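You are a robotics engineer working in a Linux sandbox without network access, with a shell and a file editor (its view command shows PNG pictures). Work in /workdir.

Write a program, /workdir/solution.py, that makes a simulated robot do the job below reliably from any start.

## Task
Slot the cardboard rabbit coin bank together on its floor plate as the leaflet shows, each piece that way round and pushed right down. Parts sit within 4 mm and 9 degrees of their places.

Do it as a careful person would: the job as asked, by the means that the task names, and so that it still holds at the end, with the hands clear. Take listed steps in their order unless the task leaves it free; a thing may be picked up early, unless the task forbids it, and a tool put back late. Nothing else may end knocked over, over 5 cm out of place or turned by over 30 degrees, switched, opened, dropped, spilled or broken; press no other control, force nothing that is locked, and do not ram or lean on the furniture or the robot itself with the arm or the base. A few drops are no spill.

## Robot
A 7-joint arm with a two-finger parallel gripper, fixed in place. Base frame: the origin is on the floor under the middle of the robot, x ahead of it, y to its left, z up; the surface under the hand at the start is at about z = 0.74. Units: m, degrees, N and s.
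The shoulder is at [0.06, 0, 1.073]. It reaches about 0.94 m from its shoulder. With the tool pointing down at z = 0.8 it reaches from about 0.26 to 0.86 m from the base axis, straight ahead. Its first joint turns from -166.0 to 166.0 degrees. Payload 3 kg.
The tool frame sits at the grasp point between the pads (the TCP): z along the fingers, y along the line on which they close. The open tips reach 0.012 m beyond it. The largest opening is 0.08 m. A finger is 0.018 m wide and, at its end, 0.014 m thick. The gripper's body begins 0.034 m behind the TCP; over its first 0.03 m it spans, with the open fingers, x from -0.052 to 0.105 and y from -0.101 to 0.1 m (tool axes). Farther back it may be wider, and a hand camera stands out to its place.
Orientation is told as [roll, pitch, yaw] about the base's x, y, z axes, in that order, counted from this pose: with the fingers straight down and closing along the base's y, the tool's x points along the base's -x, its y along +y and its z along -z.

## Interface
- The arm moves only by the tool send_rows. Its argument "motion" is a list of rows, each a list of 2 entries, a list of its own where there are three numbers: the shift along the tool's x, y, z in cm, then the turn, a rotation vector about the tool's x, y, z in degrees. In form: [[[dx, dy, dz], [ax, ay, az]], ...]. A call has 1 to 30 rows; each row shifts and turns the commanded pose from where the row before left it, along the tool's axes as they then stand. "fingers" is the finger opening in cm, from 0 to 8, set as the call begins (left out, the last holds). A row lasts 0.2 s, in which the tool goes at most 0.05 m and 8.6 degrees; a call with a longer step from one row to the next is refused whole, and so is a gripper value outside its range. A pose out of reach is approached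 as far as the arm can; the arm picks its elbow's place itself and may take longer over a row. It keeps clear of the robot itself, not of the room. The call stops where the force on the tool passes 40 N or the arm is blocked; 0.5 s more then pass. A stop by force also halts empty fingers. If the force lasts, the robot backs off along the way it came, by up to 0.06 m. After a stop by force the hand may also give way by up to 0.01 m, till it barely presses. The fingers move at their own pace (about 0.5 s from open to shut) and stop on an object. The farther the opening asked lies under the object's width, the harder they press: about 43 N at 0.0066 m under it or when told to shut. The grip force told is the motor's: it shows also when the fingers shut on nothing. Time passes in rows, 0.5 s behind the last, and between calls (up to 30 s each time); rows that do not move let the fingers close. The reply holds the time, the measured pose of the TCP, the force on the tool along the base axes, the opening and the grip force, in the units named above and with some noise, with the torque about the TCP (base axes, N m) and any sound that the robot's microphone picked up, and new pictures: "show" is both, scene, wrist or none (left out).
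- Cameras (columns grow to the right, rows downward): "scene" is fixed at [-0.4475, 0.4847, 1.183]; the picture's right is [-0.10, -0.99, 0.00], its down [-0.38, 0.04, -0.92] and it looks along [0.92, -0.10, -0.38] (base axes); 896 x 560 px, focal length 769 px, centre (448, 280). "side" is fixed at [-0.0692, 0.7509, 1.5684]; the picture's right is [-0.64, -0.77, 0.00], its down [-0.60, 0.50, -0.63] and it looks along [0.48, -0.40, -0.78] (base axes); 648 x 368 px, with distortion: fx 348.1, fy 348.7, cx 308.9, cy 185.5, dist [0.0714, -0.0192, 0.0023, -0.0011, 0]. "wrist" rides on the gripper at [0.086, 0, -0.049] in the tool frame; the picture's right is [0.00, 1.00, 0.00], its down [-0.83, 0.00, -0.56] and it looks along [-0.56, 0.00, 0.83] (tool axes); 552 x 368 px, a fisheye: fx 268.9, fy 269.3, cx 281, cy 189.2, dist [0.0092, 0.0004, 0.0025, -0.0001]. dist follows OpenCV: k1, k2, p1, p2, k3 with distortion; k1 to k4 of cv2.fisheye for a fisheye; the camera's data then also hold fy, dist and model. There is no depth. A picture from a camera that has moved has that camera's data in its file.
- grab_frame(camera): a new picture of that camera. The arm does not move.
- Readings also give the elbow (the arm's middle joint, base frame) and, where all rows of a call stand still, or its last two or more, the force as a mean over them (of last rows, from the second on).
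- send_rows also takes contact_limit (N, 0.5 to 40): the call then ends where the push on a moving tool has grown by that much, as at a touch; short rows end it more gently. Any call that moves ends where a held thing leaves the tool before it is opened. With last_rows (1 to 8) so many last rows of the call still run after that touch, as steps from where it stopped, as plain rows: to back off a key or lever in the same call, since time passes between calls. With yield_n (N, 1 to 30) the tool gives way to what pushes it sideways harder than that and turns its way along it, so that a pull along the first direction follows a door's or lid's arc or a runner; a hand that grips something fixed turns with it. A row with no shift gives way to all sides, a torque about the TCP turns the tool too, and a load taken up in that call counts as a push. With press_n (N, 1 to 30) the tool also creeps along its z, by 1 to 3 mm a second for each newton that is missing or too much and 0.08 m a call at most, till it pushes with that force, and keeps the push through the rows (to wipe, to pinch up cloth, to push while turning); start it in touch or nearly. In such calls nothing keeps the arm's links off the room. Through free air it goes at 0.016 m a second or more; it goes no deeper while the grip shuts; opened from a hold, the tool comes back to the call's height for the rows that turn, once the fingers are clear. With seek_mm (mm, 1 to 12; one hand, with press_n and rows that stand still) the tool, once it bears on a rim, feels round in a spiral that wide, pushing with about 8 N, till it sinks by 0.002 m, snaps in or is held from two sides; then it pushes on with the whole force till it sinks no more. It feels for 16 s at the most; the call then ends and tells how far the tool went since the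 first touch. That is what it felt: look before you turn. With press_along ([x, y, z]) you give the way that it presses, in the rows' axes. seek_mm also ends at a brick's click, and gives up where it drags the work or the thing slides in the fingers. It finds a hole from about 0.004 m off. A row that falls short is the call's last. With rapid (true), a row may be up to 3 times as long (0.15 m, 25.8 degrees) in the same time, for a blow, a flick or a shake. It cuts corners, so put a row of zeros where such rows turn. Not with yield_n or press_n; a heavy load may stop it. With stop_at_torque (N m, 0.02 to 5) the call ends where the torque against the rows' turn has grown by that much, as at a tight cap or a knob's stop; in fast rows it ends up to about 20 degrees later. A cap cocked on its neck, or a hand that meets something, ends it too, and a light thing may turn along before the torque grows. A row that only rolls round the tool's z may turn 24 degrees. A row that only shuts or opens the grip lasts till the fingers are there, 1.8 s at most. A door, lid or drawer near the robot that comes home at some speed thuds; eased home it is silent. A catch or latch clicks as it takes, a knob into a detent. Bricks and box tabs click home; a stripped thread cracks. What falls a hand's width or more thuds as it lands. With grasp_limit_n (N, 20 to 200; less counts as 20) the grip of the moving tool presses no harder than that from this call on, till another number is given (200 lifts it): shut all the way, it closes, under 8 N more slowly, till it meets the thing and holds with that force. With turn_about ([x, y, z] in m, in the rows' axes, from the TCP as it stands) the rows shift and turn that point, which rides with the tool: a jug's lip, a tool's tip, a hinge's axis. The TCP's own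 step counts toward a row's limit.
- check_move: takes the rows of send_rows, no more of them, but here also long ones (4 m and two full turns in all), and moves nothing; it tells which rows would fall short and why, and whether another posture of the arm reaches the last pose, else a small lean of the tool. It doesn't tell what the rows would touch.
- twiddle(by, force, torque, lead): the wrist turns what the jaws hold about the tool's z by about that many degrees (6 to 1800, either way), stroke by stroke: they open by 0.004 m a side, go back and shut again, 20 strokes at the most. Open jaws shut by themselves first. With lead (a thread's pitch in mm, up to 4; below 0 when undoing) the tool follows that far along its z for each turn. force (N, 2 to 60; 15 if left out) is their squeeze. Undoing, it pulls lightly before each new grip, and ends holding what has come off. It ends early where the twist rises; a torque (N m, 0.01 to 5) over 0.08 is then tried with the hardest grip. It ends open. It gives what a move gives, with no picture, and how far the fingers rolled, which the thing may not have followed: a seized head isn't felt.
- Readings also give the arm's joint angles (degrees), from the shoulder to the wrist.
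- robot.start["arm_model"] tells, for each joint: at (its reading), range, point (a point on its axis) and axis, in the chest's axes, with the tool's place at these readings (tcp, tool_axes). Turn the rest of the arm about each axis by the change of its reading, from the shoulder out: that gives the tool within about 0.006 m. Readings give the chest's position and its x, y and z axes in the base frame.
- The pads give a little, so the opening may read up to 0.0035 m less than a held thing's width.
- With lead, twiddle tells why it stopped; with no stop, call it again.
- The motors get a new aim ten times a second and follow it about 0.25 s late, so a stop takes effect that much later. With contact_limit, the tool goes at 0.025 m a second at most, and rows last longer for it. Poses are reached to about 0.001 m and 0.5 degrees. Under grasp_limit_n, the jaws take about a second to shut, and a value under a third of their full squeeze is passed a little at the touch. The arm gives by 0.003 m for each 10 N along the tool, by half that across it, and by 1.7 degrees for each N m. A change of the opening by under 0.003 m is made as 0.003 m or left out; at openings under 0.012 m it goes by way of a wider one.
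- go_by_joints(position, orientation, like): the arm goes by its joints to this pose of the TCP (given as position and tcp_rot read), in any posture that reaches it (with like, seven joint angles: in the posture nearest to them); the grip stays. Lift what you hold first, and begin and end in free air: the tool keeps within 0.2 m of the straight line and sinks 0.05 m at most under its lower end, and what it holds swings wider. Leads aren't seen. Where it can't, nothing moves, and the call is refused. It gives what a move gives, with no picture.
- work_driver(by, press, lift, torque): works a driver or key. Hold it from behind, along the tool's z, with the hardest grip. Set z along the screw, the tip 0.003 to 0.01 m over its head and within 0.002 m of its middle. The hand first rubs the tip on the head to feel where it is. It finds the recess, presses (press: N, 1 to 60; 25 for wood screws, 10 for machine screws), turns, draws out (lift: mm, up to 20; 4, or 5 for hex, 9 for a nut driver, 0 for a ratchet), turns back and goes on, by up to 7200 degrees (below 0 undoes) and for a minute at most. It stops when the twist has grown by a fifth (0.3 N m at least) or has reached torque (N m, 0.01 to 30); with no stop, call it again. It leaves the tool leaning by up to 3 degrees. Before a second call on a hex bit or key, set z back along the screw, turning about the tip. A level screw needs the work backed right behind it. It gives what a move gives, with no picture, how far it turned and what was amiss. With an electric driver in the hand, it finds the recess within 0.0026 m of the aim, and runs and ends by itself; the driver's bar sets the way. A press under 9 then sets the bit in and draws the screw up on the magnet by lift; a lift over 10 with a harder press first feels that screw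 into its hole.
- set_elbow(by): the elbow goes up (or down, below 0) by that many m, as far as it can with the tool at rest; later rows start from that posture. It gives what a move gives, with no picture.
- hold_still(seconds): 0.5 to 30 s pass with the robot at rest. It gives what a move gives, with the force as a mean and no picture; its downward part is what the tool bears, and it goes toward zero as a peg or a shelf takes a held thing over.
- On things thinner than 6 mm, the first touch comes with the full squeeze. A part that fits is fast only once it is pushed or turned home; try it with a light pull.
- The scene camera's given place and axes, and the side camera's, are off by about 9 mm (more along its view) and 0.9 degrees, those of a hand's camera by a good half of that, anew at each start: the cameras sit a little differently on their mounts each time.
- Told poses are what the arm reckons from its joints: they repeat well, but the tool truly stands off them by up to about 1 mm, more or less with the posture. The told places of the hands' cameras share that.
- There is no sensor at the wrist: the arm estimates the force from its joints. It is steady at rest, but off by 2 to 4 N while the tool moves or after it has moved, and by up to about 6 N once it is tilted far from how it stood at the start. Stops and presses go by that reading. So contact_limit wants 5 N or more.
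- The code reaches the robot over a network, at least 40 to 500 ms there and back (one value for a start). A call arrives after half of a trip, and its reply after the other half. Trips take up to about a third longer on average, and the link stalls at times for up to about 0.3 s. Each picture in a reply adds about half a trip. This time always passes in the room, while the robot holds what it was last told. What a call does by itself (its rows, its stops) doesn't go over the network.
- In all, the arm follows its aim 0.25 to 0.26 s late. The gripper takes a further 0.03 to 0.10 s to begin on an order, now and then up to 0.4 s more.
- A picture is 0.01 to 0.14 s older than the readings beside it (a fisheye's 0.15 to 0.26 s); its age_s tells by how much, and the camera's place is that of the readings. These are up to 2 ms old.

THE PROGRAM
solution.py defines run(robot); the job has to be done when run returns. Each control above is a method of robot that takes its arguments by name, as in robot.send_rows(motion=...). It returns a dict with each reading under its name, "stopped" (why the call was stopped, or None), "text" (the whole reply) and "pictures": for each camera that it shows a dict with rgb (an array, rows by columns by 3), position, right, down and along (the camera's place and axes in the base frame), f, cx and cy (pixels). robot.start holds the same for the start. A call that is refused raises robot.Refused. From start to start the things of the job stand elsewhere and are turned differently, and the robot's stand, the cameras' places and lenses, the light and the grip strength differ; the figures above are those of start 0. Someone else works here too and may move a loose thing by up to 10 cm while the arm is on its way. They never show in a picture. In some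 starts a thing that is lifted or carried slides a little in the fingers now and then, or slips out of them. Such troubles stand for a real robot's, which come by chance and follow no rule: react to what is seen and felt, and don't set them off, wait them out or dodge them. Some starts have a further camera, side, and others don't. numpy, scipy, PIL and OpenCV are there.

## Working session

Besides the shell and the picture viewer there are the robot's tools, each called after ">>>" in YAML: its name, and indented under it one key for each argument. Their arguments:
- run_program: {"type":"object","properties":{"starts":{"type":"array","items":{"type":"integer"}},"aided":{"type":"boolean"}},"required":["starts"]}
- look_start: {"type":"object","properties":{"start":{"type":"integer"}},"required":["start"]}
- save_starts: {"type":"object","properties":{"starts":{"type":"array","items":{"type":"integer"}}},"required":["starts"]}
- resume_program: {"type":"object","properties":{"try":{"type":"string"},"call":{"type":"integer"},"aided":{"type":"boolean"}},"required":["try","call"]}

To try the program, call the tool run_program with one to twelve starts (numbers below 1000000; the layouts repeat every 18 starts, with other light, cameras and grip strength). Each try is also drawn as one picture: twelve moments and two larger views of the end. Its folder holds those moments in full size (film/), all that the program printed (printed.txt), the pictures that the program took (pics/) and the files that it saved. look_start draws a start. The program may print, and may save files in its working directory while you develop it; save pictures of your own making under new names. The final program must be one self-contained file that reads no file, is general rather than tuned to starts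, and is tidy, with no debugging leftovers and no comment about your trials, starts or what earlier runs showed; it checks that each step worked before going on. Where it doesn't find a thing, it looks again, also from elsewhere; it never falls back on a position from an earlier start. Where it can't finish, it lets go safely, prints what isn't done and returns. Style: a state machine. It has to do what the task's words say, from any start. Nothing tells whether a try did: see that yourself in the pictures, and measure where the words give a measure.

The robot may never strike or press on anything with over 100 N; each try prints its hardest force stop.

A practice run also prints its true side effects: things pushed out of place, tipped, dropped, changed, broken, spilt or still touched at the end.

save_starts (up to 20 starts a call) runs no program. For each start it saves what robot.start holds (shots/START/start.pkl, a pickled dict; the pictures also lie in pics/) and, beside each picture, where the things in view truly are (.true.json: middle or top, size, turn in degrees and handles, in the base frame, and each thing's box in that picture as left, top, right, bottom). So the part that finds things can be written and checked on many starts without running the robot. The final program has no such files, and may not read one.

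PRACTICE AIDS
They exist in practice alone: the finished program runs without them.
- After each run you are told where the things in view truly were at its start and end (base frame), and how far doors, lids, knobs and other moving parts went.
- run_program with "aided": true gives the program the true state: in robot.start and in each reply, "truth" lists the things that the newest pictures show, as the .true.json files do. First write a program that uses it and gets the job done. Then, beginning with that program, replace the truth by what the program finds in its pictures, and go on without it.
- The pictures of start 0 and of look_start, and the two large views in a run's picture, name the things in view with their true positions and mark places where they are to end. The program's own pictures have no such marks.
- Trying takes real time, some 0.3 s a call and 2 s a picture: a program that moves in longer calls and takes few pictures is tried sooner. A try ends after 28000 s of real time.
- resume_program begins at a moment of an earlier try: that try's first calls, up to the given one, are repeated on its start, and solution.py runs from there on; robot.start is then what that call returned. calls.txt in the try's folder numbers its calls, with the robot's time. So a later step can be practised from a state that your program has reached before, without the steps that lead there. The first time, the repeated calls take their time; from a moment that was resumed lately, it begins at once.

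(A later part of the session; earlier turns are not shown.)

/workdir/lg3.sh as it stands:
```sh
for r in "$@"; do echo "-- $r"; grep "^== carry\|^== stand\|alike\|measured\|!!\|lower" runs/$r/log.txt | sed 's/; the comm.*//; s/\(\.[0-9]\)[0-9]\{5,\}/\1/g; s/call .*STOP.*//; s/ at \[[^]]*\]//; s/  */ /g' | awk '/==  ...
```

```bash
cd /workdir; sed -n 420,610p src/g_job.py; cat src/x_dev.py src/x_drop.py src/x_slide.py
```

```text
    def measure(self):
        """Shows the piece to the fixed camera from both sides, to find how it now sits in the fingers."""
        piece, views, covers = self.piece, [], []
        self.measures += 1
        for tool in self.showing():
            view = self.scene_picture(*([(tool, FAST)] if views else self.way_to(tool)))
            covers.append(view.cover(self.bodies(piece)))
            view.pose, view.board_warmth = inv(self.arm.pose) @ view.told, self.scene.board_warmth
            views.append(view)
        hold, share = find_hold(views, covers, piece.kind, self.hold) if views else (None, 0)
        self.measured(hold, share)  #DBG
        if share < 0.4:
            raise Surprise("not seen in the fingers")
        self.hold, self.grip, self.held = hold, Grip(inv(hold), self.grip.span), self.picture()
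        return self.carry if self.fits(cloud(self.bodies(piece)), -3, (piece.seat, self.grip)) else self.recover

    def insert(self):
        """Feels the piece down, a little aside where it is blocked. One that has slid
        down in the fingers is home while the hand is still high."""
        kind, place = self.piece.kind, self.place()
        if kind.way[1:]:
            self.go(*[(displaced(place, six) @ inv(self.hold), 4) for six in kind.way[1:]], contact_limit=14)
        tool = place @ inv(self.hold)
        along = place[:3, 0] if self.grip.span == CARD else tool[:3, 0]
        up = place[:3, abs(place[2, :3]).argmax()]
        up = up * np.sign(up[2])
        home = max(np.clip(kind.entry - 2, 2.2, 11), self.slid * min(kind.entry - 12, 22))
        for x, y in PROBES:
            aside = x * along + y * np.cross(up, along)
            if x or y:
                self.go((shift(*up * 3) @ self.aim, SLOW), (shift(*aside + up * (self.felt + 3)) @ tool, SLOW))
            self.feel((shift(*aside + up * (kind.drop or -2.5)) @ tool, CREEP), contact_limit=8)
            self.felt = (self.here - tool)[:3, 3] @ up
            self.note("lower", shift(*aside) @ tool, self.here, self.felt)  #DBG
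            if not self.holding:
                raise Surprise("it left the fingers")
            if self.felt < home:
                return self.release
        if kind is BACK and self.felt < 20:
            return self.release
        if self.measures >= MOST_MEASURES:
            raise Surprise("blocked")
        self.go((shift(*up * kind.entry) @ self.aim, SLOW))
        return self.measure

    def let_go(self, pose, away, opening):
        """Opens the fingers and draws them off the piece, which is left at a pose."""
        self.go(fingers=opening / 10)
        self.piece.pose, self.hold = pose, None
        self.go((away, SLOW))

    def release(self):
        piece = self.piece
        place = piece.seat if piece.into[0] in ("muzzle", "face") else self.place()
        self.go((shift(z=max(piece.kind.drop, self.felt)) @ place @ inv(self.hold), SLOW))
        self.let_go(place, shift(z=45) @ self.aim, CARD + 4.5 if self.grip.span == CARD else 80)
        return self.press if piece.kind.drop else self.verify

    def press(self):
        """Pushes down, with shut fingertips, a piece that the hand could not take all the way."""
        piece = self.piece
        top = piece.kind.rim[abs(piece.kind.rim[:, 0]) < 2, 2].max()
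        touch = shift(*apply(piece.pose, (0, 0, top))) @ turn(y=-15) @ upright(0) @ shift(z=-12)
        self.look(*self.way_to(touch @ shift(z=-15)), fingers=0)
        self.feel((shift(z=-5) @ touch, CREEP), contact_limit=8)
        self.note("press", touch, self.here, 0)  #DBG
        self.go((touch @ shift(z=-25), SLOW))
        return self.verify

    def at_home(self, pose):
        off = untwist(pose @ inv(self.piece.seat))
        way = middle(self.piece.kind, pose) - middle(self.piece.kind, self.piece.seat)
        return way[2] < 2 and norm(way) < 4 and norm(off[3:]) < 8

    def verify(self):
        """Looks whether the piece is right down, and how the pieces that will bear others stand."""
        piece = self.piece
        views = self.look_from(self.eyes_on(piece, 2))
        guesses = [nearest_twin(piece.kind, piece.pose, piece.seat)] + [shift(z=up) @ self.place() for up in (0, 4, 8)]
        fits = [fit_outline(views, piece.kind, guess, SEATED, self.bodies(piece)) for guess in guesses]
        for pose, share in fits:  #DBG
            self.note("verify", piece.seat, pose, share)  #DBG
        pose, share = max(fits, key=lambda fit: fit[1] + 0.1 * self.at_home(fit[0]))
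        if share < 0.3 or not self.at_home(pose):
            raise Surprise("not seen in its place")
        piece.seated, piece.pose = True, self.place()
        for other in self.pieces:
            if other.seated and other.kind in (PAW, MUZZLE, FACE):
                pose, share = fit_outline(views, other.kind, other.pose, SEATED, self.bodies(other))
                self.note("bearer " + other.name, other.seat, pose, share)  #DBG
                if share > 0.5:
                    other.pose = pose
        return self.choose

    # ------------------------------------------------------------ setbacks

    def recover(self):
        """Gets the hand clear and finds the board anew."""
        piece = self.piece
        if self.hold is not None and not self.holding:
            piece.pose, self.hold = self.here @ self.hold, None
            regrips(piece.kind).distrust(self.grip)
        self.arm.aim = self.arm.pose
        if self.hold is None and self.arm.opening < 15:
            self.go(fingers=1.5)
        self.feel((shift(z=25 + (piece.kind.entry if self.holding else 10)) @ self.aim, SLOW))
        self.mind_elbow()
        if self.resume == self.locate:
            return self.locate
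        self.find_again()
        if not self.holding:
            return self.resume
        world = cloud(self.bodies(piece))
        places = (self.free_place(self.grip, stance, world) for _, stance in regrips(piece.kind).from_grip(self.grip))
        self.aside = next((place for place in places if place is not None), None)
        return self.carry if self.aside is None else self.stand_aside

    def stand_aside(self):
        """Leaves the piece on the bare board, where it can be seen and gripped anew."""
        self.carry_to(shift(z=35) @ self.aside)
        self.feel((self.aside @ inv(self.hold), CREEP), contact_limit=6)
        self.note("down", self.aside @ inv(self.hold), self.here, 0)  #DBG
        self.let_go(self.aside, self.aim @ shift(z=-45), wide(self.grip))
        return self.miss

    def miss(self):
        """Lists where to look for the piece: round the place where it was last, then all over the board."""
        piece = self.piece
        last = FLAT if piece.pose is None else piece.pose
        spot = middle(piece.kind, last)[:2]
        others = np.array(list(product(range(-320, 321, 160), (-130, 20))))
        self.spots = [spot, *others[np.argsort(norm(others - spot, axis=1))]]
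        self.hints = [last] + [shift(z=height) @ self.place() for height in np.arange(0, piece.kind.entry + 8, 5)]
        return self.search

    def search(self):
        """Looks for the piece from all round the next spot."""
        piece = self.piece
        if not self.spots:
            return self.push_back
        x, y = self.spots.pop(0)
        self.mind_elbow()
        eyes = self.eyes_round(np.array([x, y, 20]), 130, 200)
        if len(eyes) < 2:
            return self.search
        views = self.look_from(eyes[::max(round(len(eyes) / 5), 1)], fingers=8)
        box = (x - 140, y - 140, 0), (x + 140, y + 140, 210)
        pose = find_loose(views, piece.kind, self.bodies(piece), *box, self.hints, least=0.45)
        self.found(pose)  #DBG
        if pose is None:
            return self.search
        piece.pose = nearest_twin(piece.kind, pose, self.hints[0])
        return self.examine

    def examine(self):
        """Takes a close look at a piece that was searched for."""
        piece, kind = self.piece, self.piece.kind
        views = self.look_from(self.eyes_on(piece, 3))
        spread = FREE if levelled(kind, piece.pose) is None else LYING
        pose, share = fit_outline(views, kind, piece.pose, spread, self.bodies(piece))
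        self.note("examine", piece.pose, pose, share)  #DBG
        if share < 0.35:
            piece.pose = self.hints[0]
            return self.search
        piece.pose = pose
        return self.verify if self.at_home(nearest_twin(kind, pose, piece.seat)) else self.plan

    # ------------------------------------------------------------ the end

    def push_back(self):
        """Puts the board back where it was."""
        self.resume = self.push_back
        for _ in range(4):
            if self.drawn > 2.5:
                self.slide_board(shift(0, BOARD_Y[0], -3.5) @ turn(x=-15), self.drawn)
        return self.leave

    def leave(self):
        """Puts down what the hand still holds and takes the hand clear."""
        if self.holding:
            low = shift(0, -140, 14) @ shift(*-self.aim[:3, 3]) @ self.aim
            self.feel(*self.way_to(raised(low, 130)))
            self.feel((low, 5), contact_limit=8)
            self.feel(fingers=wide(self.grip) / 10)
        self.feel((raised(self.aim, 330), FAST))
        return None

import pickle,sys,time
np.set_printoptions(precision=1,suppress=True,linewidth=200)
class Spy:
    def __init__(s,robot,job): s.robot=robot; s.job=job; s.start=robot.start; s.Refused=robot.Refused
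    def go_by_joints(s,**o): s.job.say('   joints'); return s.robot.go_by_joints(**o)
    def send_rows(s,motion,**o):
        j=s.job; R=j.hook(motion,o) or s.robot.send_rows(motion=motion,**o)
        j.say('   call',len(motion),{k:v for k,v in o.items() if v!='none'},'t',R['time_s'],'F',R['wrist_force'],'w',R['gripper_width'],R['grasp_force'],'j',R['joint angles'],'STOP '+R['stopped'] if R['stopped'] else '',
              [l for l in R['text'].split('\n') if l.split(':')[0] not in ('time_s','position','tcp_rot','wrist_force','wrist_torque','gripper_width','grasp_force','joint angles','elbow',"joints allow a turn about the tool's z of",'chest position','chest axes','truth','mean force') and not l.startswith('stop')] or '')
        return R
class Dev(Job):
    def __init__(s,robot):
        s.tags=[]; s.lines=[]; s.state='start'; s.count={}; s.real=robot; s.file=open('log.pks','wb')
        super().__init__(Spy(robot,s))
    def hook(s,motion,o): return None
    def say(s,*a): s.lines.append(' '.join(str(x) for x in a)[:700])
    def enter(s,state):
        s.state=state.__name__; s.say('==',s.state,s.piece.name if s.piece else '')
        if s.state=='grasp': s.say('   grip span',round(s.grip.span,1),'tool',untwist(s.piece.pose@s.grip.pose@turn(x=180)),'aside',None if s.aside is None else untwist(s.aside))
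    def note(s,tag,a,b,q): s.say('  ',tag,untwist(inv(a)@b),round(float(q),2))
    def found(s,pose):
        for r,P in find_loose.fits: s.say('   found %.2f share %.2f'%(r,r.share),middle(s.piece.kind,P),'n',(100*P[:3,1]).round())
    def picture(s,*a,**o):
        v=super().picture(*a,**o); R=s.arm.reading
        i=s.pieces.index(s.piece)-1 if s.piece else -1; key='%d %s'%(i,s.state); n=s.count[key]=s.count.get(key,-1)+1
        s.sync()
        s.last=(dict(tag=key+str(n),cast=v.cast,pic=R['pictures']['wrist'],tool=s.arm.pose,opening=s.arm.opening,pose=v.pose,pred=v.pose,E=s.mount,truth=R.get('truth'),hold=s.hold,time=R['time_s'],poses=[p.pose for p in s.pieces],seated=[p.seated for p in s.pieces],
                     fixtures=[(k.corners,2*k.half,P) for k,P in s.fixtures]),v)
        s.say('   pic',key+str(n))
        return v
    def scene_picture(s,*a):
        v=super().scene_picture(*a); R=s.arm.reading
        i=s.pieces.index(s.piece)-1 if s.piece else -1; key='%d scene'%i; n=s.count[key]=s.count.get(key,-1)+1; s.sync()
        pickle.dump(dict(tag=key+str(n),cast=1,pic=R['pictures']['scene'],tool=s.arm.pose,here=s.here,opening=s.arm.opening,pose=v.pose,told=v.told,hold=s.hold,slid=s.true,truth=R.get('truth'),poses=[p.pose for p in s.pieces],
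                     fixtures=[(k.corners,2*k.half,P) for k,P in s.fixtures]),s.file)
        return v
    true=None
    def measured(s,hold,share):
        if hold is not None: s.say('   measured',untwist(hold@inv(s.hold))[[0,2,4]],'share %.2f'%share,'at',s.here[:3,3].round(),'' if s.true is None else 'err %s'%untwist(hold@inv(s.true))[[0,2,4]])
    last=None
    def sync(s):
        if s.last: s.last[0]['pose']=s.last[1].pose; pickle.dump(s.last[0],s.file); s.last=None
MAKE=Dev
def run(robot):
    x=MAKE(robot)
    try: x.run()
    finally:
        x.sync(); x.file.close(); open('log.txt','w').write('\n'.join(x.lines))
        print('drawn',round(x.drawn,1),'probes',sum(l.startswith('   lower') for l in x.lines)-sum(l.startswith('== insert') for l in x.lines),'t',x.arm.reading['time_s'])

class Drop(Dev):
    """lets chosen pieces fall once during the carry"""
    def __init__(s,robot):
        super().__init__(robot); seed=int(abs(robot.start['position'][0]*1e4)+robot.start['pictures']['wrist']['rgb'].sum())
        s.rng=np.random.default_rng(seed); s.todo=set(s.rng.choice(range(1,17),DROPS,replace=False).tolist()); s.res=[]
    def hook(s,motion,o):
        if s.state!='carry' or s.pieces.index(s.piece) not in s.todo or len(motion)<12: return None
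        s.todo.discard(s.pieces.index(s.piece)); n=int(s.rng.integers(5,len(motion)-3))
        s.real.send_rows(motion=motion[:n]); s.real.send_rows(motion=motion[n:n+3],fingers=min(s.grip.span+30,80)/10)
        R=dict(s.real.send_rows(motion=[STILL]*3,fingers=0)); R['stopped']='dropped %d/%d'%(n,len(motion)); return R
    def run(s):
        state=s.locate
        while state:
            s.enter(state)
            try: state=state()
            except Surprise as e:
                s.say('!!',e); s.res.append('%s:%s'%(s.piece.name if s.piece else '',str(e)[:14])); s.setbacks+=1
                state=s.recover if s.setbacks<=MOST_SETBACKS else s.leave
            if state==s.stand_aside: s.res.append('aside')
            if state==s.push_back and s.piece is not None and not s.piece.seated: s.res.append('GAVE UP'); break
        print(' | '.join(s.res)); print('undone',[p.name for p in s.pieces if not p.seated][:1])
DROPS=4
MAKE=Drop

class Slide(Dev):
    """takes chosen pieces askew once, as if they had slid in the fingers"""
    def __init__(s,robot):
        super().__init__(robot); seed=int(abs(robot.start['position'][0]*1e4)+robot.start['pictures']['wrist']['rgb'].sum())
        s.rng=np.random.default_rng(seed); s.res=[]
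        s.todo=set(s.rng.choice([1,2,3,4,6,7,8,9,10,11,12,13,15,16],SLIDES,replace=False).tolist())
    def carry(s):
        i=s.pieces.index(s.piece)
        if not s.measures: s.true=None
        if i in s.todo:
            s.todo.discard(i); k=s.piece.kind; tool=s.piece.seat@inv(s.hold)
            c=apply(s.piece.seat,k.centre)-tool[:3,3]; ax=np.cross(unit(c),(0,0,-1)); hang=np.degrees(np.arcsin(min(norm(ax),1)))
            th=s.rng.uniform(.3,1)*hang; d=s.rng.uniform(3,16); W=cloud(s.bodies(s.piece))
            for _ in range(8):
                slid=shift(z=-d)@displaced(tool,np.r_[0,0,0,unit(ax)*th])@s.hold
                g=Grip(inv(slid)@tool,CARD)
                if k.covers(apply(g.pose,PAD)).mean()<0.4: d*=0.7
                elif not s.fits(W,0,(s.piece.pose,g)) or clearance(g.pose,12,k.skin)<0: th*=0.8
                else: break
            s.go(fingers=1.5); s.go((s.piece.pose@g.pose,5)); s.go(fingers=0)
            s.true=inv(g.pose)
            s.res.append('%s slid %.0f/%.0f'%(s.piece.name,d,th)); s.say('!! slid',d,th)
        return super().carry()
    def run(s):
        state=s.locate
        while state:
            s.enter(state)
            try: state=state()
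            except Surprise as e:
                s.say('!!',e); s.res.append('%s:%s'%(s.piece.name if s.piece else '',str(e)[:14])); s.setbacks+=1
                state=s.recover if s.setbacks<=MOST_SETBACKS else s.leave
            if state==s.stand_aside: s.res.append('aside')
            if state==s.push_back and s.piece is not None and not s.piece.seated: s.res.append('GAVE UP'); break
        print(' | '.join(s.res)); print('undone',[p.name for p in s.pieces if not p.seated][:1])
SLIDES=8
MAKE=Slide
```

```bash
cd /workdir; cat src/e_fit.py src/f_find.py src/f_grips.py
```

```text
# ---------------------------------------------------------------- outlines in pictures

CLEAR_EDGE = 0.04
NARROW, WIDE = (4, 3, 2, 1.5), (6, 4, 3, 2, 1.5)
STANDING = (2, 0.3, 0.15, 0.3, 1, 0.3)
ROUGHLY_STANDING = (3, 2, 0.15, 0.3, 1, 0.3)
LYING = (2, 0.15, 2, 0.3, 3, 0.3)
SEATED = (0.3, 0.3, 0.3, 1, 1, 3)
FREE = (2, 2, 2, 3, 3, 3)


def hidden(points, eye, bodies):
    """Which points are hidden from the eye by bodies, given as (slab, pose)."""
    out = np.zeros(len(points), bool)
    for slab, pose in bodies:
        origin, rays = apply(inv(pose), eye), (points - eye) @ pose[:3, :3]
        climb = np.where(abs(rays[:, 1]) < 1e-6, 1e-6, rays[:, 1])
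        enters, leaves = np.clip((np.array([[-slab.half], [slab.half]]) - origin[1]) / climb, 0, 1)
        for part in (enters, (enters + leaves) / 2, leaves):
            out |= (enters != leaves) & slab.covers(origin + rays * part[:, None])
    return out


def silhouette(view, kind, pose, others):
    """The points of a piece's outline that a view shows against what lies behind:
    in the piece's frame, as pixels, and the pixels' tangents and outward normals."""
    eye = apply(inv(pose), view.pose[:3, 3])
    wall_shown = ((eye - kind.rim) * kind.outward).sum(1) > 0
    rows = []
    for side in (-1, 1):
        edge = wall_shown != (side * eye[1] > CARD / 2)
        points = kind.rim[edge] + (0, side * CARD / 2, 0)
        rows.append(np.stack([points, points + kind.along[edge], points + 0.7 * (kind.outward[edge] + (0, side, 0))]))
    points, ahead, beside = np.concatenate(rows, 1)
    placed = apply(pose, points)
    pixels = view.project(placed)
    tangent = view.project(apply(pose, ahead)) - pixels
    normal = unit(tangent[:, ::-1] * (-1, 1))
    normal *= np.sign(((view.project(apply(pose, beside)) - pixels) * normal).sum(1))[:, None]
    keep = view.shows(pixels) & ~view.behind_fingers(pixels)
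    keep &= norm(tangent, axis=1) * norm(placed - view.pose[:3, 3], axis=1) > 0.3 * view.focal[0]
    keep &= ~hidden(apply(pose, beside), view.pose[:3, 3], [(kind, pose), *others])
    return points[keep], pixels[keep], tangent[keep], normal[keep]


def find_edges(view, pixels, tangent, normal, reach):
    """How far along each normal the clearest edge lies, and how clear it is."""
    offsets = np.arange(-reach - 1.5, reach + 1.51, 0.5)
    across = pixels[:, None] + normal[:, None] * offsets[:, None]
    colours = np.mean([sample(view.rgb, across + k * tangent[:, None]) for k in range(-2, 3)], 0)
    inner, outer = colours[:, :-4], colours[:, 4:]
    contrast = norm(outer - inner, axis=2) / (norm(colours, axis=2).mean(1, keepdims=True) + 10)
    cooling = np.minimum(warmth(inner), view.board_warmth + 0.45) - warmth(outer)
    return peak(np.sqrt(contrast * np.maximum(cooling, 0) + 0.05 * contrast ** 2), offsets[2:-2])


def outline_edges(view, kind, pose, others, reach):
    """The points of a piece's outline that have an edge near them, its pixels and normals, and how many were tried."""
    points, pixels, tangent, normal = silhouette(view, kind, pose, others)
    if not len(points):
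        return points, pixels, normal, 0
    offset, clear = find_edges(view, pixels, tangent, normal, reach)
    seen = clear > CLEAR_EDGE
    return points[seen], (pixels + normal * offset[:, None])[seen], normal[seen], len(points)


def fit_outline(views, kind, guess, spread, others, reaches=NARROW):
    """The pose near the guess at which a piece's outline lies on edges in the
    views, and the share of the outline that then does."""
    six = np.zeros(6)
    for reach in reaches:
        found = [(view, *outline_edges(view, kind, guess @ twist(six), others, reach)) for view in views]
        tried = sum(edges[-1] for edges in found)
        if tried < 12:
            return guess, 0.0

        def misfit(six):
            pose = guess @ twist(six)
            return np.concatenate([((view.project(apply(pose, points)) - pixels) * normal).sum(1)
                                   for view, points, pixels, normal, _ in found])

        six = solve(misfit, six, spread, reach / 3, rounds=3)
    return guess @ twist(six), (abs(misfit(six)) < 0.8).sum() / tried


# ---------------------------------------------------------------- a piece in the fingers

def likeness(before, after, camera, kind, hold):
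    """How alike the flutes in a held piece's edge look in two views of the hand's camera, given in the tool's frame."""
    shown = (unit(apply(inv(hold), camera[:3, 3]) - kind.rim) * kind.outward).sum(1) > 0.2
    shown &= ~hidden(apply(hold, kind.rim + 0.7 * kind.outward), camera[:3, 3], [(kind, hold)])
    walls = (kind.rim[shown] + np.arange(-2, 3)[:, None, None] * kind.along[shown] / 2
             + np.array([(0, y, 0) for y in (-1, 0, 1)])[:, None, None])
    pixels = before.project(apply(hold, walls), camera)
    first, second = (np.diff(sample(view.rgb.sum(2) ** 0.5, pixels), axis=1)[:, :, before.shows(pixels[1, 2])].ravel()
                     for view in (before, after))
    return unit(first) @ unit(second)


def register(view, bodies, reach=32):
    """Mends the pose of a fixed camera's view by the pieces and holders that it shows."""
    board = np.zeros_like(view.green)
    cv2.fillConvexPoly(board, cv2.convexHull(np.int32(view.project(GRID_POINTS))), 1)
    warm, covered = warmth(view.rgb), view.cover(bodies)
    view.board_warmth = np.median(warm[board > covered]) + 0.1
    warm = np.pad(np.clip((warm - view.board_warmth) / 0.25, 0, 1) - 0.5, reach)
    score = cv2.matchTemplate(warm, covered - board * (1 - covered), cv2.TM_CCORR)
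    right, down = np.degrees((np.array(cv2.minMaxLoc(score)[3]) - reach) / view.focal)
    start, six = view.pose, np.array([0, 0, 0, down, -right, 0])
    pieces = [body for body in bodies if isinstance(body[0], Kind)]
    for reach in WIDE:
        view.pose = start @ twist(six)
        found = [(pose, *outline_edges(view, kind, pose, bodies, reach)) for kind, pose in pieces]

        def misfit(six):
            return np.concatenate([((view.project(apply(pose, points), start @ twist(six)) - pixels) * normal).sum(1)
                                   for pose, points, pixels, normal, _ in found])

        six = solve(misfit, six, (6, 6, 10, 0.6, 0.6, 0.6), reach / 3, rounds=3)
    view.pose = start @ twist(six)
    view.note = (six, (abs(misfit(six)) < 0.8).sum() / sum(f[-1] for f in found), len(misfit(six)))  #DBG


def find_hold(views, covers, kind, hold):
    """How a piece sits that has slid or turned between the pads, and the share of its outline that bears that out.
    The views are posed in the tool's frame; `covers` tell where they show other bodies."""
    holds = np.array([shift(x, 0, z) @ turn(y=angle) @ hold
                      for x, z, angle in product(range(-12, 13, 3), range(-3, 31, 3), range(-88, 89, 4))])
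    score = 0
    for view, cover in zip(views, covers):
        warm = np.clip((warmth(view.rgb) - view.board_warmth) / 0.25, 0, 1) - 0.5
        warm = cv2.GaussianBlur(warm * (1 - view.fingers) * (1 - cover * (warm > 0)), (0, 0), 1)
        for points, weight in ((kind.inside, 1), (kind.ring, -1)):
            placed = np.einsum("nij,pj->npi", holds[:, :3, :3], points) + holds[:, None, :3, 3]
            score = score + weight * sample(warm, view.project(placed)).mean(1)
    spread = (abs(hold[:3, :3].T) @ np.array([(2, 0.3, 2), (0.3, 3, 0.3)]).T).T.ravel()

    def fitted(guess):
        (front, share), (back, other) = (fit_outline([view], kind, guess, spread, [], WIDE) for view in views)
        doubt = max(apart(kind, front, back) - 4, 0) / 30
        return (share + other) / 2 - doubt, front @ twist(untwist(inv(front) @ back) / 2)

    found = [(np.inf, hold)] + [(score[best], holds[best]) for best in np.argsort(-score)[:600]]
    for count in (20, 4):
        found = [fitted(guess) for _, guess in distinct(kind, found, count, 4)]
    return max(found, key=lambda fit: fit[0])[::-1]


# ---------------------------------------------------------------- finding pieces

CELL = 2.0


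class Space:
    """What views tell of a box of the board frame. A cell is -0.5 where one of them sees the
    board or table through it, 0 where they see known bodies, 1 where they all see something else.
    Views in which a cell stands against the room can only tell that it is empty."""

    def __init__(self, views, known, low, high):
        self.low = np.array(low, float)
        self.xs, self.ys, self.zs = (np.arange(a, b, CELL) for a, b in zip(low, high))
        images = [np.dstack([np.clip((warmth(view.rgb) - view.board_warmth) / 0.25, 0, 1),
                             1 - view.cover(known), view.fingers]) for view in views]
        self.cells = np.stack([self.layer(views, images, y) for y in self.ys], 1)

    def layer(self, views, images, y):
        points = np.stack(np.broadcast_arrays(self.xs[:, None], y, self.zs), -1)
        solid, novel, count = 1, 0, 0
        for view, image in zip(views, images):
            pixels = view.project(points)
            warm, unknown, fingers = np.moveaxis(sample(image, pixels), -1, 0)
            shown = view.shows(pixels) & (fingers == 0) & (norm(points - view.pose[:3, 3], axis=-1) < 480)
            solid = np.minimum(solid, np.where(shown, warm, 1))
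            shown &= view.against_board(points)
            novel, count = novel + shown * unknown, count + shown
        return np.float32(solid * (count >= 2) * (novel / np.maximum(count, 1) + 0.5) - 0.5)

    def at(self, points):
        return ndimage.map_coordinates(self.cells, np.moveaxis((points - self.low) / CELL, -1, 0), order=1, cval=-0.5)

    def match(self, kind, poses):
        """Near 1 for poses at which a piece is filled, with nothing new just outside its outline."""
        inside, ring = (np.einsum("nij,pj->npi", poses[:, :3, :3], points) + poses[:, None, :3, 3]
                        for points in (kind.inside, kind.ring))
        return self.at(inside).mean(1) - np.maximum(self.at(ring), 0).mean(1)


def stencils(inside):
    """The weights of Space.match for a shape's picture: on its inside and on a ring round it."""
    ring = ndimage.binary_dilation(inside, iterations=3) & ~inside
    return np.stack([inside / inside.sum(), ring / -ring.sum()])


def standing_places(space, kind):
    """Likely poses of a piece that stands in a holder along the board, with their scores."""
    above = space.zs > 11
    cells = space.cells[..., above]
    cells = cells - 0.25 * (np.roll(cells, 5, 1) + np.roll(cells, -5, 1) + 1)
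    waves = np.fft.rfft([cells, np.maximum(cells, 0)], axis=1)
    window = np.stack(np.broadcast_arrays(np.fft.ifftshift(space.xs - space.xs[len(space.xs) // 2])[:, None],
                                          0, space.zs[above]), -1)
    found = []
    for yaw, pitch in product((0,) if kind.mirrored else (0, 180), (-15, 0, 15)):
        pose = turn(z=yaw) @ turn(y=pitch)
        pose = shift(z=HOLDER_FLOOR - apply(pose, kind.rim)[:, 2].min()) @ pose
        weights = np.fft.rfft(stencils(kind.covers(apply(inv(pose), window))), axis=1).conj()
        score = np.fft.irfft(np.einsum("skyz,skz->ky", waves, weights), len(space.xs), axis=0)
        for i, j in np.argwhere((score == ndimage.maximum_filter(score, 11)) & (score > 0)):
            found.append((score[i, j], shift(space.xs[i], space.ys[j]) @ pose))
    return sorted(found, key=lambda item: -item[0])


def planes_through(space, count=3):
    """For each of the largest new lumps and each way that a card may face, the fullest plane."""
    lumps = ndimage.gaussian_filter(np.maximum(space.cells, 0) ** 2, 6)
    cells = np.argwhere(space.cells > 0.2)
    points, weights = space.low + CELL * cells, space.cells[tuple(cells.T)]
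    for _ in range(count):
        if len(points) < 30:
            return
        centre = points[lumps[tuple(cells.T)].argmax()]
        near = norm(points - centre, axis=1) < 75
        for tilt in range(0, 91, 10):
            for yaw in np.linspace(0, 360, 1 + round(35 * np.sin(np.radians(tilt))), endpoint=False):
                plane = shift(*centre) @ turn(z=yaw) @ turn(x=tilt) @ FLAT
                layers = np.int32((points[near] - centre) @ plane[:3, 1] / CELL + 40.5)
                fullest = np.convolve(np.bincount(layers, weights[near], 81), (1, 2, 1), "same").argmax()
                yield plane @ shift(y=CELL * (fullest - 40))
        cells, points, weights = cells[~near], points[~near], weights[~near]


def climb(space, kind, pose):
    """The best matching pose near a guess, and its score."""
    chance = np.random.default_rng(0)
    for size in np.geomspace(4, 0.6, 10):
        steps = np.tile(np.eye(4), (40, 1, 1))
        steps[1:, :3, :3] = Rotation.from_rotvec(chance.normal(0, size, (39, 3)), degrees=True).as_matrix()
        steps[1:, :3, 3] = chance.normal(0, size / 2, (39, 3))
        poses = pose @ shift(*kind.centre) @ steps @ shift(*-kind.centre)
        scores = space.match(kind, poses)
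        pose = poses[scores.argmax()]
    return scores.max(), pose


def loose_places(space, kind):
    """Likely poses of a piece that may lie or lean in any way, with their scores."""
    steps = np.fft.ifftshift(np.arange(-48, 48) * 2.5)
    window = np.stack(np.broadcast_arrays(steps[:, None], 0, steps), -1)
    spins = [turn(y=spin) @ turn(z=flip) @ shift(*-kind.centre)
             for spin in range(0, 360, 12) for flip in ((0,) if kind.mirrored else (0, 180))]
    weights = np.fft.rfft2([stencils(kind.covers(apply(inv(spin), window))) for spin in spins]).conj()
    found = []
    for plane in planes_through(space):
        cells = space.at(apply(plane, window))
        score = np.fft.irfft2((np.fft.rfft2([cells, np.maximum(cells, 0)]) * weights).sum(1))
        for spin in np.argsort(-score.max((1, 2)))[:3]:
            i, j = np.unravel_index(score[spin].argmax(), cells.shape)
            found.append((score[spin, i, j], plane @ shift(*window[i, j]) @ spins[spin]))
    found = [climb(space, kind, pose) for _, pose in distinct(kind, found, 40, 8)]
    return distinct(kind, found, 12, 4)


def apart(kind, a, b):
    """How far a piece's outline lies from itself between two poses."""
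    return norm(apply(a, kind.rim) - apply(b, kind.rim), axis=1).max()


def distinct(kind, found, count, spacing):
    """The best of scored poses that lie well apart."""
    kept = []
    for score, pose in sorted(found, key=lambda item: -item[0]):
        if len(kept) < count and all(apart(kind, pose, other) > spacing for _, other in kept):
            kept.append((score, pose))
    return kept


def find_kit(views, pieces, known):
    """Sets the poses of pieces that stand in holders, the surest first; gives the holders."""
    space = Space(views, known, (-420, BOARD_Y[0], 10), (420, BOARD_Y[1], 120))
    fits, holders = [], []
    for kind in dict.fromkeys(piece.kind for piece in pieces):
        for score, pose in standing_places(space, kind)[:5]:
            pose, share = fit_outline(views, kind, pose, ROUGHLY_STANDING, known + [holder(kind, pose)], WIDE)
            fits.append((score + share, kind, pose))
    find_kit.fits = fits  #DBG
    for rating, kind, pose in sorted(fits, key=lambda fit: -fit[0]):
        piece = next((piece for piece in pieces if piece.kind is kind and piece.pose is None), None)
        taken = cloud(known + holders)[::3, :2]
        if piece and rating > 0.75 and norm(apply(pose, kind.rim[::6])[:, None, :2] - taken, axis=2).min() > 10:
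            piece.pose = pose
            holders.append(holder(kind, pose))
    return holders


def levelled(kind, pose):
    """The pose laid flat on the board, the plate or a holder, if it is nearly so; else None."""
    centre, normal = apply(pose, kind.centre), pose[:3, 1] * np.sign(pose[2, 1])
    level = min((0, PLATE_TOP, kind.holder), key=lambda level: abs(level + 3 - centre[2]))
    if normal[2] < np.cos(np.radians(4)) or abs(level + 3 - centre[2]) > 2.5:
        return None
    righted = turn(*np.degrees(np.cross(normal, (0, 0, 1)))) @ shift(*-centre) @ pose
    return shift(*centre[:2], level + CARD / 2) @ righted


def supported(kind, pose, known):
    """Whether a piece at a pose can rest on the board, a holder or a known body."""
    skin = apply(pose, kind.skin)
    return -8 < skin[:, 2].min() < 12 or KDTree(cloud(known)).query(skin)[0].min() < 5


def find_loose(views, kind, known, low, high, hints=(), least=0.7):
    """The pose of a piece that lies, leans or stands anyhow within a box, or None."""
    space, fits = Space(views, known, low, high), []
    for pose in [pose for _, pose in loose_places(space, kind)] + list(hints):
        pose, share = fit_outline(views, kind, pose, FREE, known, WIDE)
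        flat = levelled(kind, pose)
        if flat is not None:
            pose = fit_outline(views, kind, flat, LYING, known)[0]
        if share > 0.25 and overlap(kind, pose, known) < 0.15 and supported(kind, pose, known):
            fits.append((share + space.match(kind, pose[None])[0], pose))
            fits[-1] = (Rated(fits[-1][0], share), pose)  #DBG
    find_loose.fits = distinct(kind, fits, 4, 4)  #DBG
    rating, pose = max(fits, key=lambda fit: fit[0], default=(0, None))
    return pose if rating > least else None
class Rated(float):  #DBG
    def __new__(c, v, share): o = float.__new__(c, v); o.share = share; return o  #DBG


# ---------------------------------------------------------------- gripping a piece that is not in its holder

MOST_TILT, MOST_SLANT = 68, 33
PAD = np.array(list(product(range(-8, 9, 4), [0], range(-6, 11, 4))))


def upright(heading):
    return turn(z=heading) @ turn(x=180)


def tilt(tool):
    return np.degrees(np.arccos(np.clip(-tool[2, 2], -1, 1)))


def wide(grip):
    """The opening with which the fingers come to a grip."""
    return min(grip.span + 11.5, 80)


def lowest(tool, opening):
    """The height of the hand's lowest point."""
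    return apply(tool, box_corners(hand_boxes(opening)))[..., 2].min()


def face_grips(kind):
    """Grips across the card from all round its outline, each with a measure of its flaws."""
    for lean in range(-180, 180, 10):
        rim = apply(turn(y=-lean), kind.rim)
        for x, depth in product(np.arange(rim[:, 0].min() + 6, rim[:, 0].max() - 5, 9), (2, 12, 22)):
            spot = apply(turn(y=lean), (x, 0, rim[abs(rim[:, 0] - x) < 9, 2].max() - depth))
            for heading in (0, 180):
                grip = by_faces(spot[0], spot[2], lean, heading)
                covered = kind.covers(apply(grip.pose, PAD)).mean()
                if covered > 0.4:
                    yield grip, 20 * (1 - covered) + 0.1 * norm(spot - kind.centre)


def pinches(kind, width):
    """Where pads so wide can pinch a piece's outline: the place between them, the span, and the
    angle of friction that it takes to keep the piece from sliding or turning out."""
    for spin in range(0, 180, 3):
        x, _, z = apply(turn(y=-spin), np.vstack([kind.rim, np.insert(kind.corners, 1, 0, axis=1)])).T
        levels = np.arange(z.min() + 1, z.max() - 1, 1.5)
        met = abs(z - levels[:, None]) < max(width / 2, 2)
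        left, right = np.where(met, x, np.inf).min(1), np.where(met, x, -np.inf).max(1)
        spans = right - left
        for i in range(2, len(levels) - 2, 2):
            contacts = [z[met[i] & (abs(x - side[i]) < 0.3)] for side in (left, right)]
            skew = max(contacts[0].min() - contacts[1].max(), contacts[1].min() - contacts[0].max(), 0) / spans[i]
            slope = max(left[i - 2:i + 3].max() - left[i], right[i] - right[i - 2:i + 3].min()) / 3
            slant = np.degrees(np.arctan(skew) + np.arctan(slope))
            if 8 < spans[i] < 77 and slant < MOST_SLANT:
                yield turn(y=spin) @ shift(left[i] + spans[i] / 2, 0, levels[i]), spans[i], slant


def edge_grips(kind):
    """Pinches with the fingertips so deep under the card's middle, each with a measure of its flaws."""
    for lean, (depth, shallow) in product((-50, -25, 0, 25), ((1.3, 15), (6, 0))):
        slope = np.tan(np.radians(abs(lean)))
        ahead, behind = ((depth + 1) * slope, (depth + 1) / slope) if lean else (9, 9)
        tip = shift(np.sign(lean) * (behind - ahead) / 2, 0, -depth) @ turn(y=lean) @ upright(0)
        rated = [(shallow + slant ** 2 / 6 + 0.3 * norm(between[:3, 3] - kind.centre) + 3 * max(span - 70, 0), between, span)
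                 for between, span, slant in pinches(kind, ahead + behind)]
        kept = []
        for flaw, between, span in sorted(rated, key=lambda pinch: pinch[0]):
            if all(np.hypot(*gap(between, other)) > 9 for other in kept):
                kept.append(between)
                for side, heading in product((0, 180), (-90, 90)):
                    pose = between @ turn(z=side) @ inv(FLAT) @ turn(z=heading) @ tip @ shift(-9 * np.sign(lean), 0, -12)
                    yield Grip(pose, span), 15 + flaw


def stances(kind):
    """The poses in which a piece can lie or stand on the board, over the origin."""
    for side in (0, 180):
        yield shift(z=CARD / 2) @ turn(y=side) @ FLAT @ shift(*-kind.centre)
    hull = cv2.approxPolyDP(np.float32(kind.corners[ConvexHull(kind.corners).vertices]), 0.8, True)[:, 0]
    for a, b in zip(hull, np.roll(hull, -1, 0)):
        if kind is not BACK and 3 < (kind.centre[::2] - a) @ unit(b - a) < norm(b - a) - 3:
            pose = turn(y=np.degrees(np.arctan2(*(b - a)[::-1]))) @ shift(*-kind.centre)
            yield shift(z=-apply(pose, kind.rim)[:, 2].min()) @ pose


class Regrips:
    """The ways from stance to stance that lead to a piece's usual grip. For each stance,
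    `effort` tells what is still to do from it and `onward` with which grip that begins."""

    def __init__(self, kind):
        rated = [(grip, flaw) for grip, flaw in (*face_grips(kind), *edge_grips(kind))
                 if clearance(grip.pose, wide(grip), kind.skin[::2]) > 1]
        self.grips, self.stances = [grip for grip, _ in rated], list(stances(kind))
        self.flaws = np.array([flaw for _, flaw in rated])
        usual = np.array([self.taking(stance, kind.grips) for stance in self.stances])
        self.effort, self.onward = usual.min(1), [kind.grips[best] for best in usual.argmin(1)]
        taking = [self.taking(stance, self.grips) + self.flaws + 60 for stance in self.stances]
        self.leavings = np.array([self.leaving(stance, self.grips) for stance in self.stances])
        for _, index in product(range(4), range(len(self.stances))):
            efforts = taking[index] + (self.leavings + self.effort[:, None]).min(0)
            if efforts.min() < self.effort[index]:
                self.effort[index], self.onward[index] = efforts.min(), self.grips[efforts.argmin()]

    @staticmethod
    def leaving(stance, grips, most_short=20):
        """The effort of leaving a piece in a stance with each grip, where the hand may have to stop short."""
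        tools = [stance @ grip.pose for grip in grips]
        tilts = np.array([tilt(tool) for tool in tools])
        short = np.array([max(0.3 - lowest(tool, wide(grip)), 0) if lean < MOST_TILT else np.inf
                          for tool, grip, lean in zip(tools, grips, tilts)])
        return np.where(short <= most_short, 3 * short + 0.1 * tilts + np.maximum(tilts - 50, 0), np.inf)

    def taking(self, pose, grips):
        return self.leaving(pose, grips, 0)

    def distrust(self, grip):
        """Puts the grips that are like a failed one behind the others."""
        self.flaws += [50 * (abs(other.span - grip.span) < 1 and gap(other.pose, grip.pose)[0] < 25) for other in self.grips]

    def ways_down(self, efforts):
        """Pairs of the numbers of a grip and of a stance to leave the piece in, the easiest first."""
        efforts = efforts + self.effort[:, None]
        order = np.argsort(efforts, axis=None)[:np.isfinite(efforts).sum()]
        return zip(*np.unravel_index(order, efforts.shape)[::-1])

    def from_pose(self, pose):
        return self.ways_down(self.leavings + self.taking(pose, self.grips) + self.flaws)

    def from_grip(self, grip):
        return self.ways_down(np.array([self.leaving(stance, [grip]) for stance in self.stances]))


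regrips = cache(Regrips)
```

```bash
cd /workdir; cat dev.py ed.py; ls runs | tail -30; W=400 sh lg3.sh 029_start400 029_start403 029_start316 029_start402 029_start404 029_start405
```

```text
import pickle,glob,os
for f in sorted(glob.glob('/workdir/src/[a-r]_*.py')): exec(compile(open(f).read(),f,'exec'))
np.set_printoptions(precision=2,suppress=True,linewidth=200)
def load(run):
    if os.path.exists(f'/workdir/runs/{run}/log.pkl'): return {l['tag']:l for l in pickle.load(open(f'/workdir/runs/{run}/log.pkl','rb'))}
    f=open(f'/workdir/runs/{run}/log.pks','rb'); L={}
    try:
        while 1: l=pickle.load(f); L[l['tag']]=l
    except (EOFError,pickle.UnpicklingError): return L
def world(l,but=None): return [(Slab(c,t),P) for c,t,P in l['fixtures']]+[(p.kind,P) for i,(p,P) in enumerate(zip(leaflet(),l['poses'])) if P is not None and i-1!=but]
def mkview(l,opening=None):
    v=View(l['pic'],l['tool'],l.get('opening',opening),l.get('cast',np.float32([1.03,1,0.93]))); v.pose=l['pose']; v.raw=l['pic']['rgb']; return v
def draw(v,bodies,others=(),z=4,half=70,label='',centre=None):
    c=v.project(apply(bodies[0][1],bodies[0][0].rim.mean(0))) if centre is None else np.array(centre,float)
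    M=np.array([[z,0,z*(half-c[0])],[0,z,z*(half-c[1])]]); im=cv2.warpAffine(v.raw,M,(2*half*z,)*2,flags=cv2.INTER_CUBIC)
    im=(255*(im/255.)**0.7).astype(np.uint8)
    for kind,pose in bodies:
        p,px,t,n=silhouette(v,kind,pose,[o for o in others if o[1] is not pose])
        if not len(p): continue
        off,cl=find_edges(v,px,t,n,1.5)
        for q,o,k in zip(px,off,cl): cv2.circle(im,tuple(np.int32((q-c+half)*z*16)),20,(0,255,0) if k>CLEAR_EDGE and abs(o)<0.8 else (255,0,0),-1,cv2.LINE_AA,4)
    cv2.putText(im,label,(5,18),0,0.55,(255,255,0),1); return im
def sheet(ims,name,cols=4):
    ims=list(ims)
    while len(ims)%cols: ims.append(ims[0]*0)
    cv2.imwrite('/workdir/v/'+name,np.vstack([np.hstack(ims[i:i+cols]) for i in range(0,len(ims),cols)])[:,:,::-1])
SRC=[(-180,80,16),(-325,80,16),(185,80,16),(325,80,16),(165,-80,10),(-160,-80,16),(-160,-160,10),(-260,-160,10),(160,-160,10),(250,-160,10),(-290,-80,10),(-175,0,20),(-300,0,16),(290,-80,10),(185,0,16),(270,0,16)]
KIT=leaflet()[1:]
def rest(i):
    k=KIT[i].kind; u,v,h=SRC[i]
    if k is BACK: return shift(u,v,12)@turn(x=-90)
    if k is EAR: return shift(u-11.7,v,25)@turn(y=14.7)
    o=k.corners; return shift(u-(o[:,0].min()+o[:,0].max())/2,v,2-o[:,1].min())
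def rect(v,kind,pose,S=5,xr=(-70,70),zr=(-20,26),label='',dots=True):
    eye=apply(inv(pose),v.pose[:3,3]); y=np.sign(eye[1])*2
    xs=np.arange(*xr,1/S); zs=np.arange(zr[1],zr[0],-1/S)
    P=np.stack(np.broadcast_arrays(xs[None],y,zs[:,None]),-1)
    px=v.project(apply(pose,P)).astype(np.float32)
    im=cv2.remap(v.raw,px,None,cv2.INTER_CUBIC); im=(255*(im/255.)**0.7).astype(np.uint8)
    if dots:
        for x,_,z in kind.rim: cv2.circle(im,(int((x-xr[0])*S*16),int((zr[1]-z)*S*16)),16,(0,0,255),-1,cv2.LINE_AA,4)
    cv2.putText(im,label,(4,14),0,0.45,(255,255,0),1); return im

def holders(): return [holder(p.kind,rest(i)) for i,p in enumerate(KIT)]
def sub(f,*pairs):
    f='/workdir/src/'+f; s=open(f).read()
    for a,b in pairs:
        assert s.count(a)==1,(f,a,s.count(a)); s=s.replace(a,b)
    open(f,'w').write(s)
def between(f,a,b,new):
    f='/workdir/src/'+f; s=open(f).read(); assert s.count(a)==1,(f,a,s.count(a)); i=s.index(a); j=s.index(b,i) if b else len(s)
    open(f,'w').write(s[:i]+new+s[j:])
023_start401
023_start402
023_start403
023_start404
023_start405
023_start406
023_start407
023_start408
023_start409
023_start410
023_start411
024_start0
025_start3
026_start0
027_start400
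027_start402
027_start403
027_start404
027_start405
027_start410
028_start308
028_start316
028_start328
028_start348
029_start316
029_start400
029_start402
029_start403
029_start404
029_start405
-- 029_start400

farflank: !! slid 4.8 6.0 a0.0 L10 L9 L9 L9 L10 L9 L10 M [-0.3 3.3 -5.8] 0.90 err [-0.3 -1.5 0.3] a1.0 L0
rump: !! slid 13.3 0.2 a0.0 L13
tail: !! slid 2.3 11.2 a-0.0 L22 !! not seen in its place ASIDE a0.4 ASIDE a0.8 ASIDE a0.9 a1.0 L-0
farfoot: !! slid 0.2 9.8 a-0.2 L18 L18 L18 L18 L18 L18 L17 M [-1.8 -0.5 -5.7] 0.63 err [-1.7 -0.8 4.1] !! it left the fingers !! no grip fits !! stopped in row 5: the force on the tool changed by as much as was asked !! stopped in row 4: the force on the tool changed by as much as was asked !! not in the fingers !! not in the fingers !! stopped in row 4: the force on the tool changed by as much as
-- 029_start403

chest: !! slid 5.2 0.3 a-0.1 L5
rump: !! slid 7.0 0.2 a-0.0 L8
tail: !! slid 4.6 11.5 a-0.1 L24 L25 L25 L25 L24 L25 L24 M [ -2.2 4.4 -11.3] 0.93 err [0.1 0.4 0.2] a0.9 L-1
farfoot: !! slid 0.8 18.8 a-0.1 L23 L23 L23 L23 L23 L23 L23 !! stopped in row 24: the force on the tool passed its limit at 40 N (the readings are from after the stop) ASIDE a-0.1 !! stopped in row 19: the force on the tool passed its limit at 40 N (the readings are from after the stop) !! stopped in row 16: the force on the tool passed its limit at 66 N (the readings are from after the stop) !! s
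-- 029_start316

nearflank: !! slid 6.1 8.2 a-0.1 L13 L13 L12 L12 L12 L12 L12 M [-0.4 6.4 -7.2] 0.93 err [-0.5 0.2 1.1] a1.0 L0
rump: !! slid 15.2 0.3 a-0.1 L16
farfoot: !! slid 0.3 10.4 a-0.1 L19 L19 L19 L18 L19 L18 L18 M [ 0.8 2.9 -10.5] 0.40 err [ 1. 2.5 -0. ] a-0.1 L38 !! it left the fingers
-- 029_start402

farflank: !! slid 14.1 6.4 a0.1 L19 L19 L19 L19 L19 L19 L19 M [ 0.2 12.8 -6.2] 0.91 err [ 0.2 -1.4 0.2] a1.0 L1
nearflank: !! slid 11.2 3.9 a0.1 L18 L16 L18 L16 L18 L17 L18 M [-0.1 11.8 -3.8] 0.97 err [-0.1 0.6 0.2] a1.0 L-0
chest: !! slid 13.2 0.5 a0.0 L14
rump: !! slid 8.8 0.4 a0.1 L9
nearpaw: !! slid 9.2 52.7 a-0.1 M [ -0.3 9.4 -51.7] 0.99 err [-0.5 0.2 1.1] a0.9 L0
carrot: !! slid 0.8 43.1 !! it left the fingers
-- 029_start404

farflank: !! slid 14.7 9.6 a-0.1 L21 L21 L21 L20 L20 L20 L20 M [ 1. 14.2 -7.6] 0.97 err [ 0.6 -0.5 2. ] a1.0 L1
nearflank: !! slid 5.7 7.3 a0.6 L12 L12 L12 L12 L11 L12 L12 M [1.5 4.7 6.9] 0.99 err [-0.4 -0.7 -0.4] a0.8 L1
rump: !! slid 10.7 0.0 a0.2 L11
tail: !! slid 3.3 10.1 a0.1 L21 !! not seen in its place a1.0 L-1 
farpaw: !! slid 10.9 58.6 a0.0 M [ 0.7 10.7 -59.5] 0.98 err [ 0.8 -0.2 -0.8] a0.9 L-0
muzzle: !! slid 14.3 0.8 a0.0 L14
face: !! slid 5.3 27.2 a-0.1 M [ -0. 4.6 -26.9] 0.97 err [-0. -0.7 0.3] a0.9 L-0
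nearear: !! slid 3.6 3.2 a-0.1 L38 L26 L25 L25 L25 L25 L25 M [0.3 3.5 3. ] 0.99 err [ 0.3 -0.2 -0.2] a0.9 L-1
-- 029_start405

farflank: !! slid 15.5 7.1 a-0.1 L21 L21 L21 L21 L21 L21 L21 M [-0. 15.8 -7.1] 0.97 err [-0.1 0.3 0.1] a1.0 L0
nearflank: !! slid 9.2 3.5 a0.0 L15 L17 L17 L15 L17 L15 L17 M [ 0.1 10.9 -3.3] 0.81 err [0. 1.7 0.3] a1.0 L-0
chest: !! slid 5.1 0.2 a-0.1 L5
rump: !! slid 11.3 0.0 a0.1 L11
nearfoot: !! slid 0.9 12.9 a-0.0 L21 L21 L21 L21 L22 L21 L21 M [ -0.5 2. -12.9] 0.97 err [0. 0.8 0.1] a0.9 L0
farpaw: !! slid 10.5 54.3 a-0.1 M [ 0.2 10.2 -54.1] 1.00 err [ 0.1 -0.3 0.2] a0.9 L-0
muzzle: !! slid 10.6 1.9 a0.2 L20
face: !! slid 10.5 35.8 a0.0 M [ 0.3 10.7 -35.7] 0.85 err [0.3 0.2 0.2] ASIDE a0.9 a0.9 L-0
```

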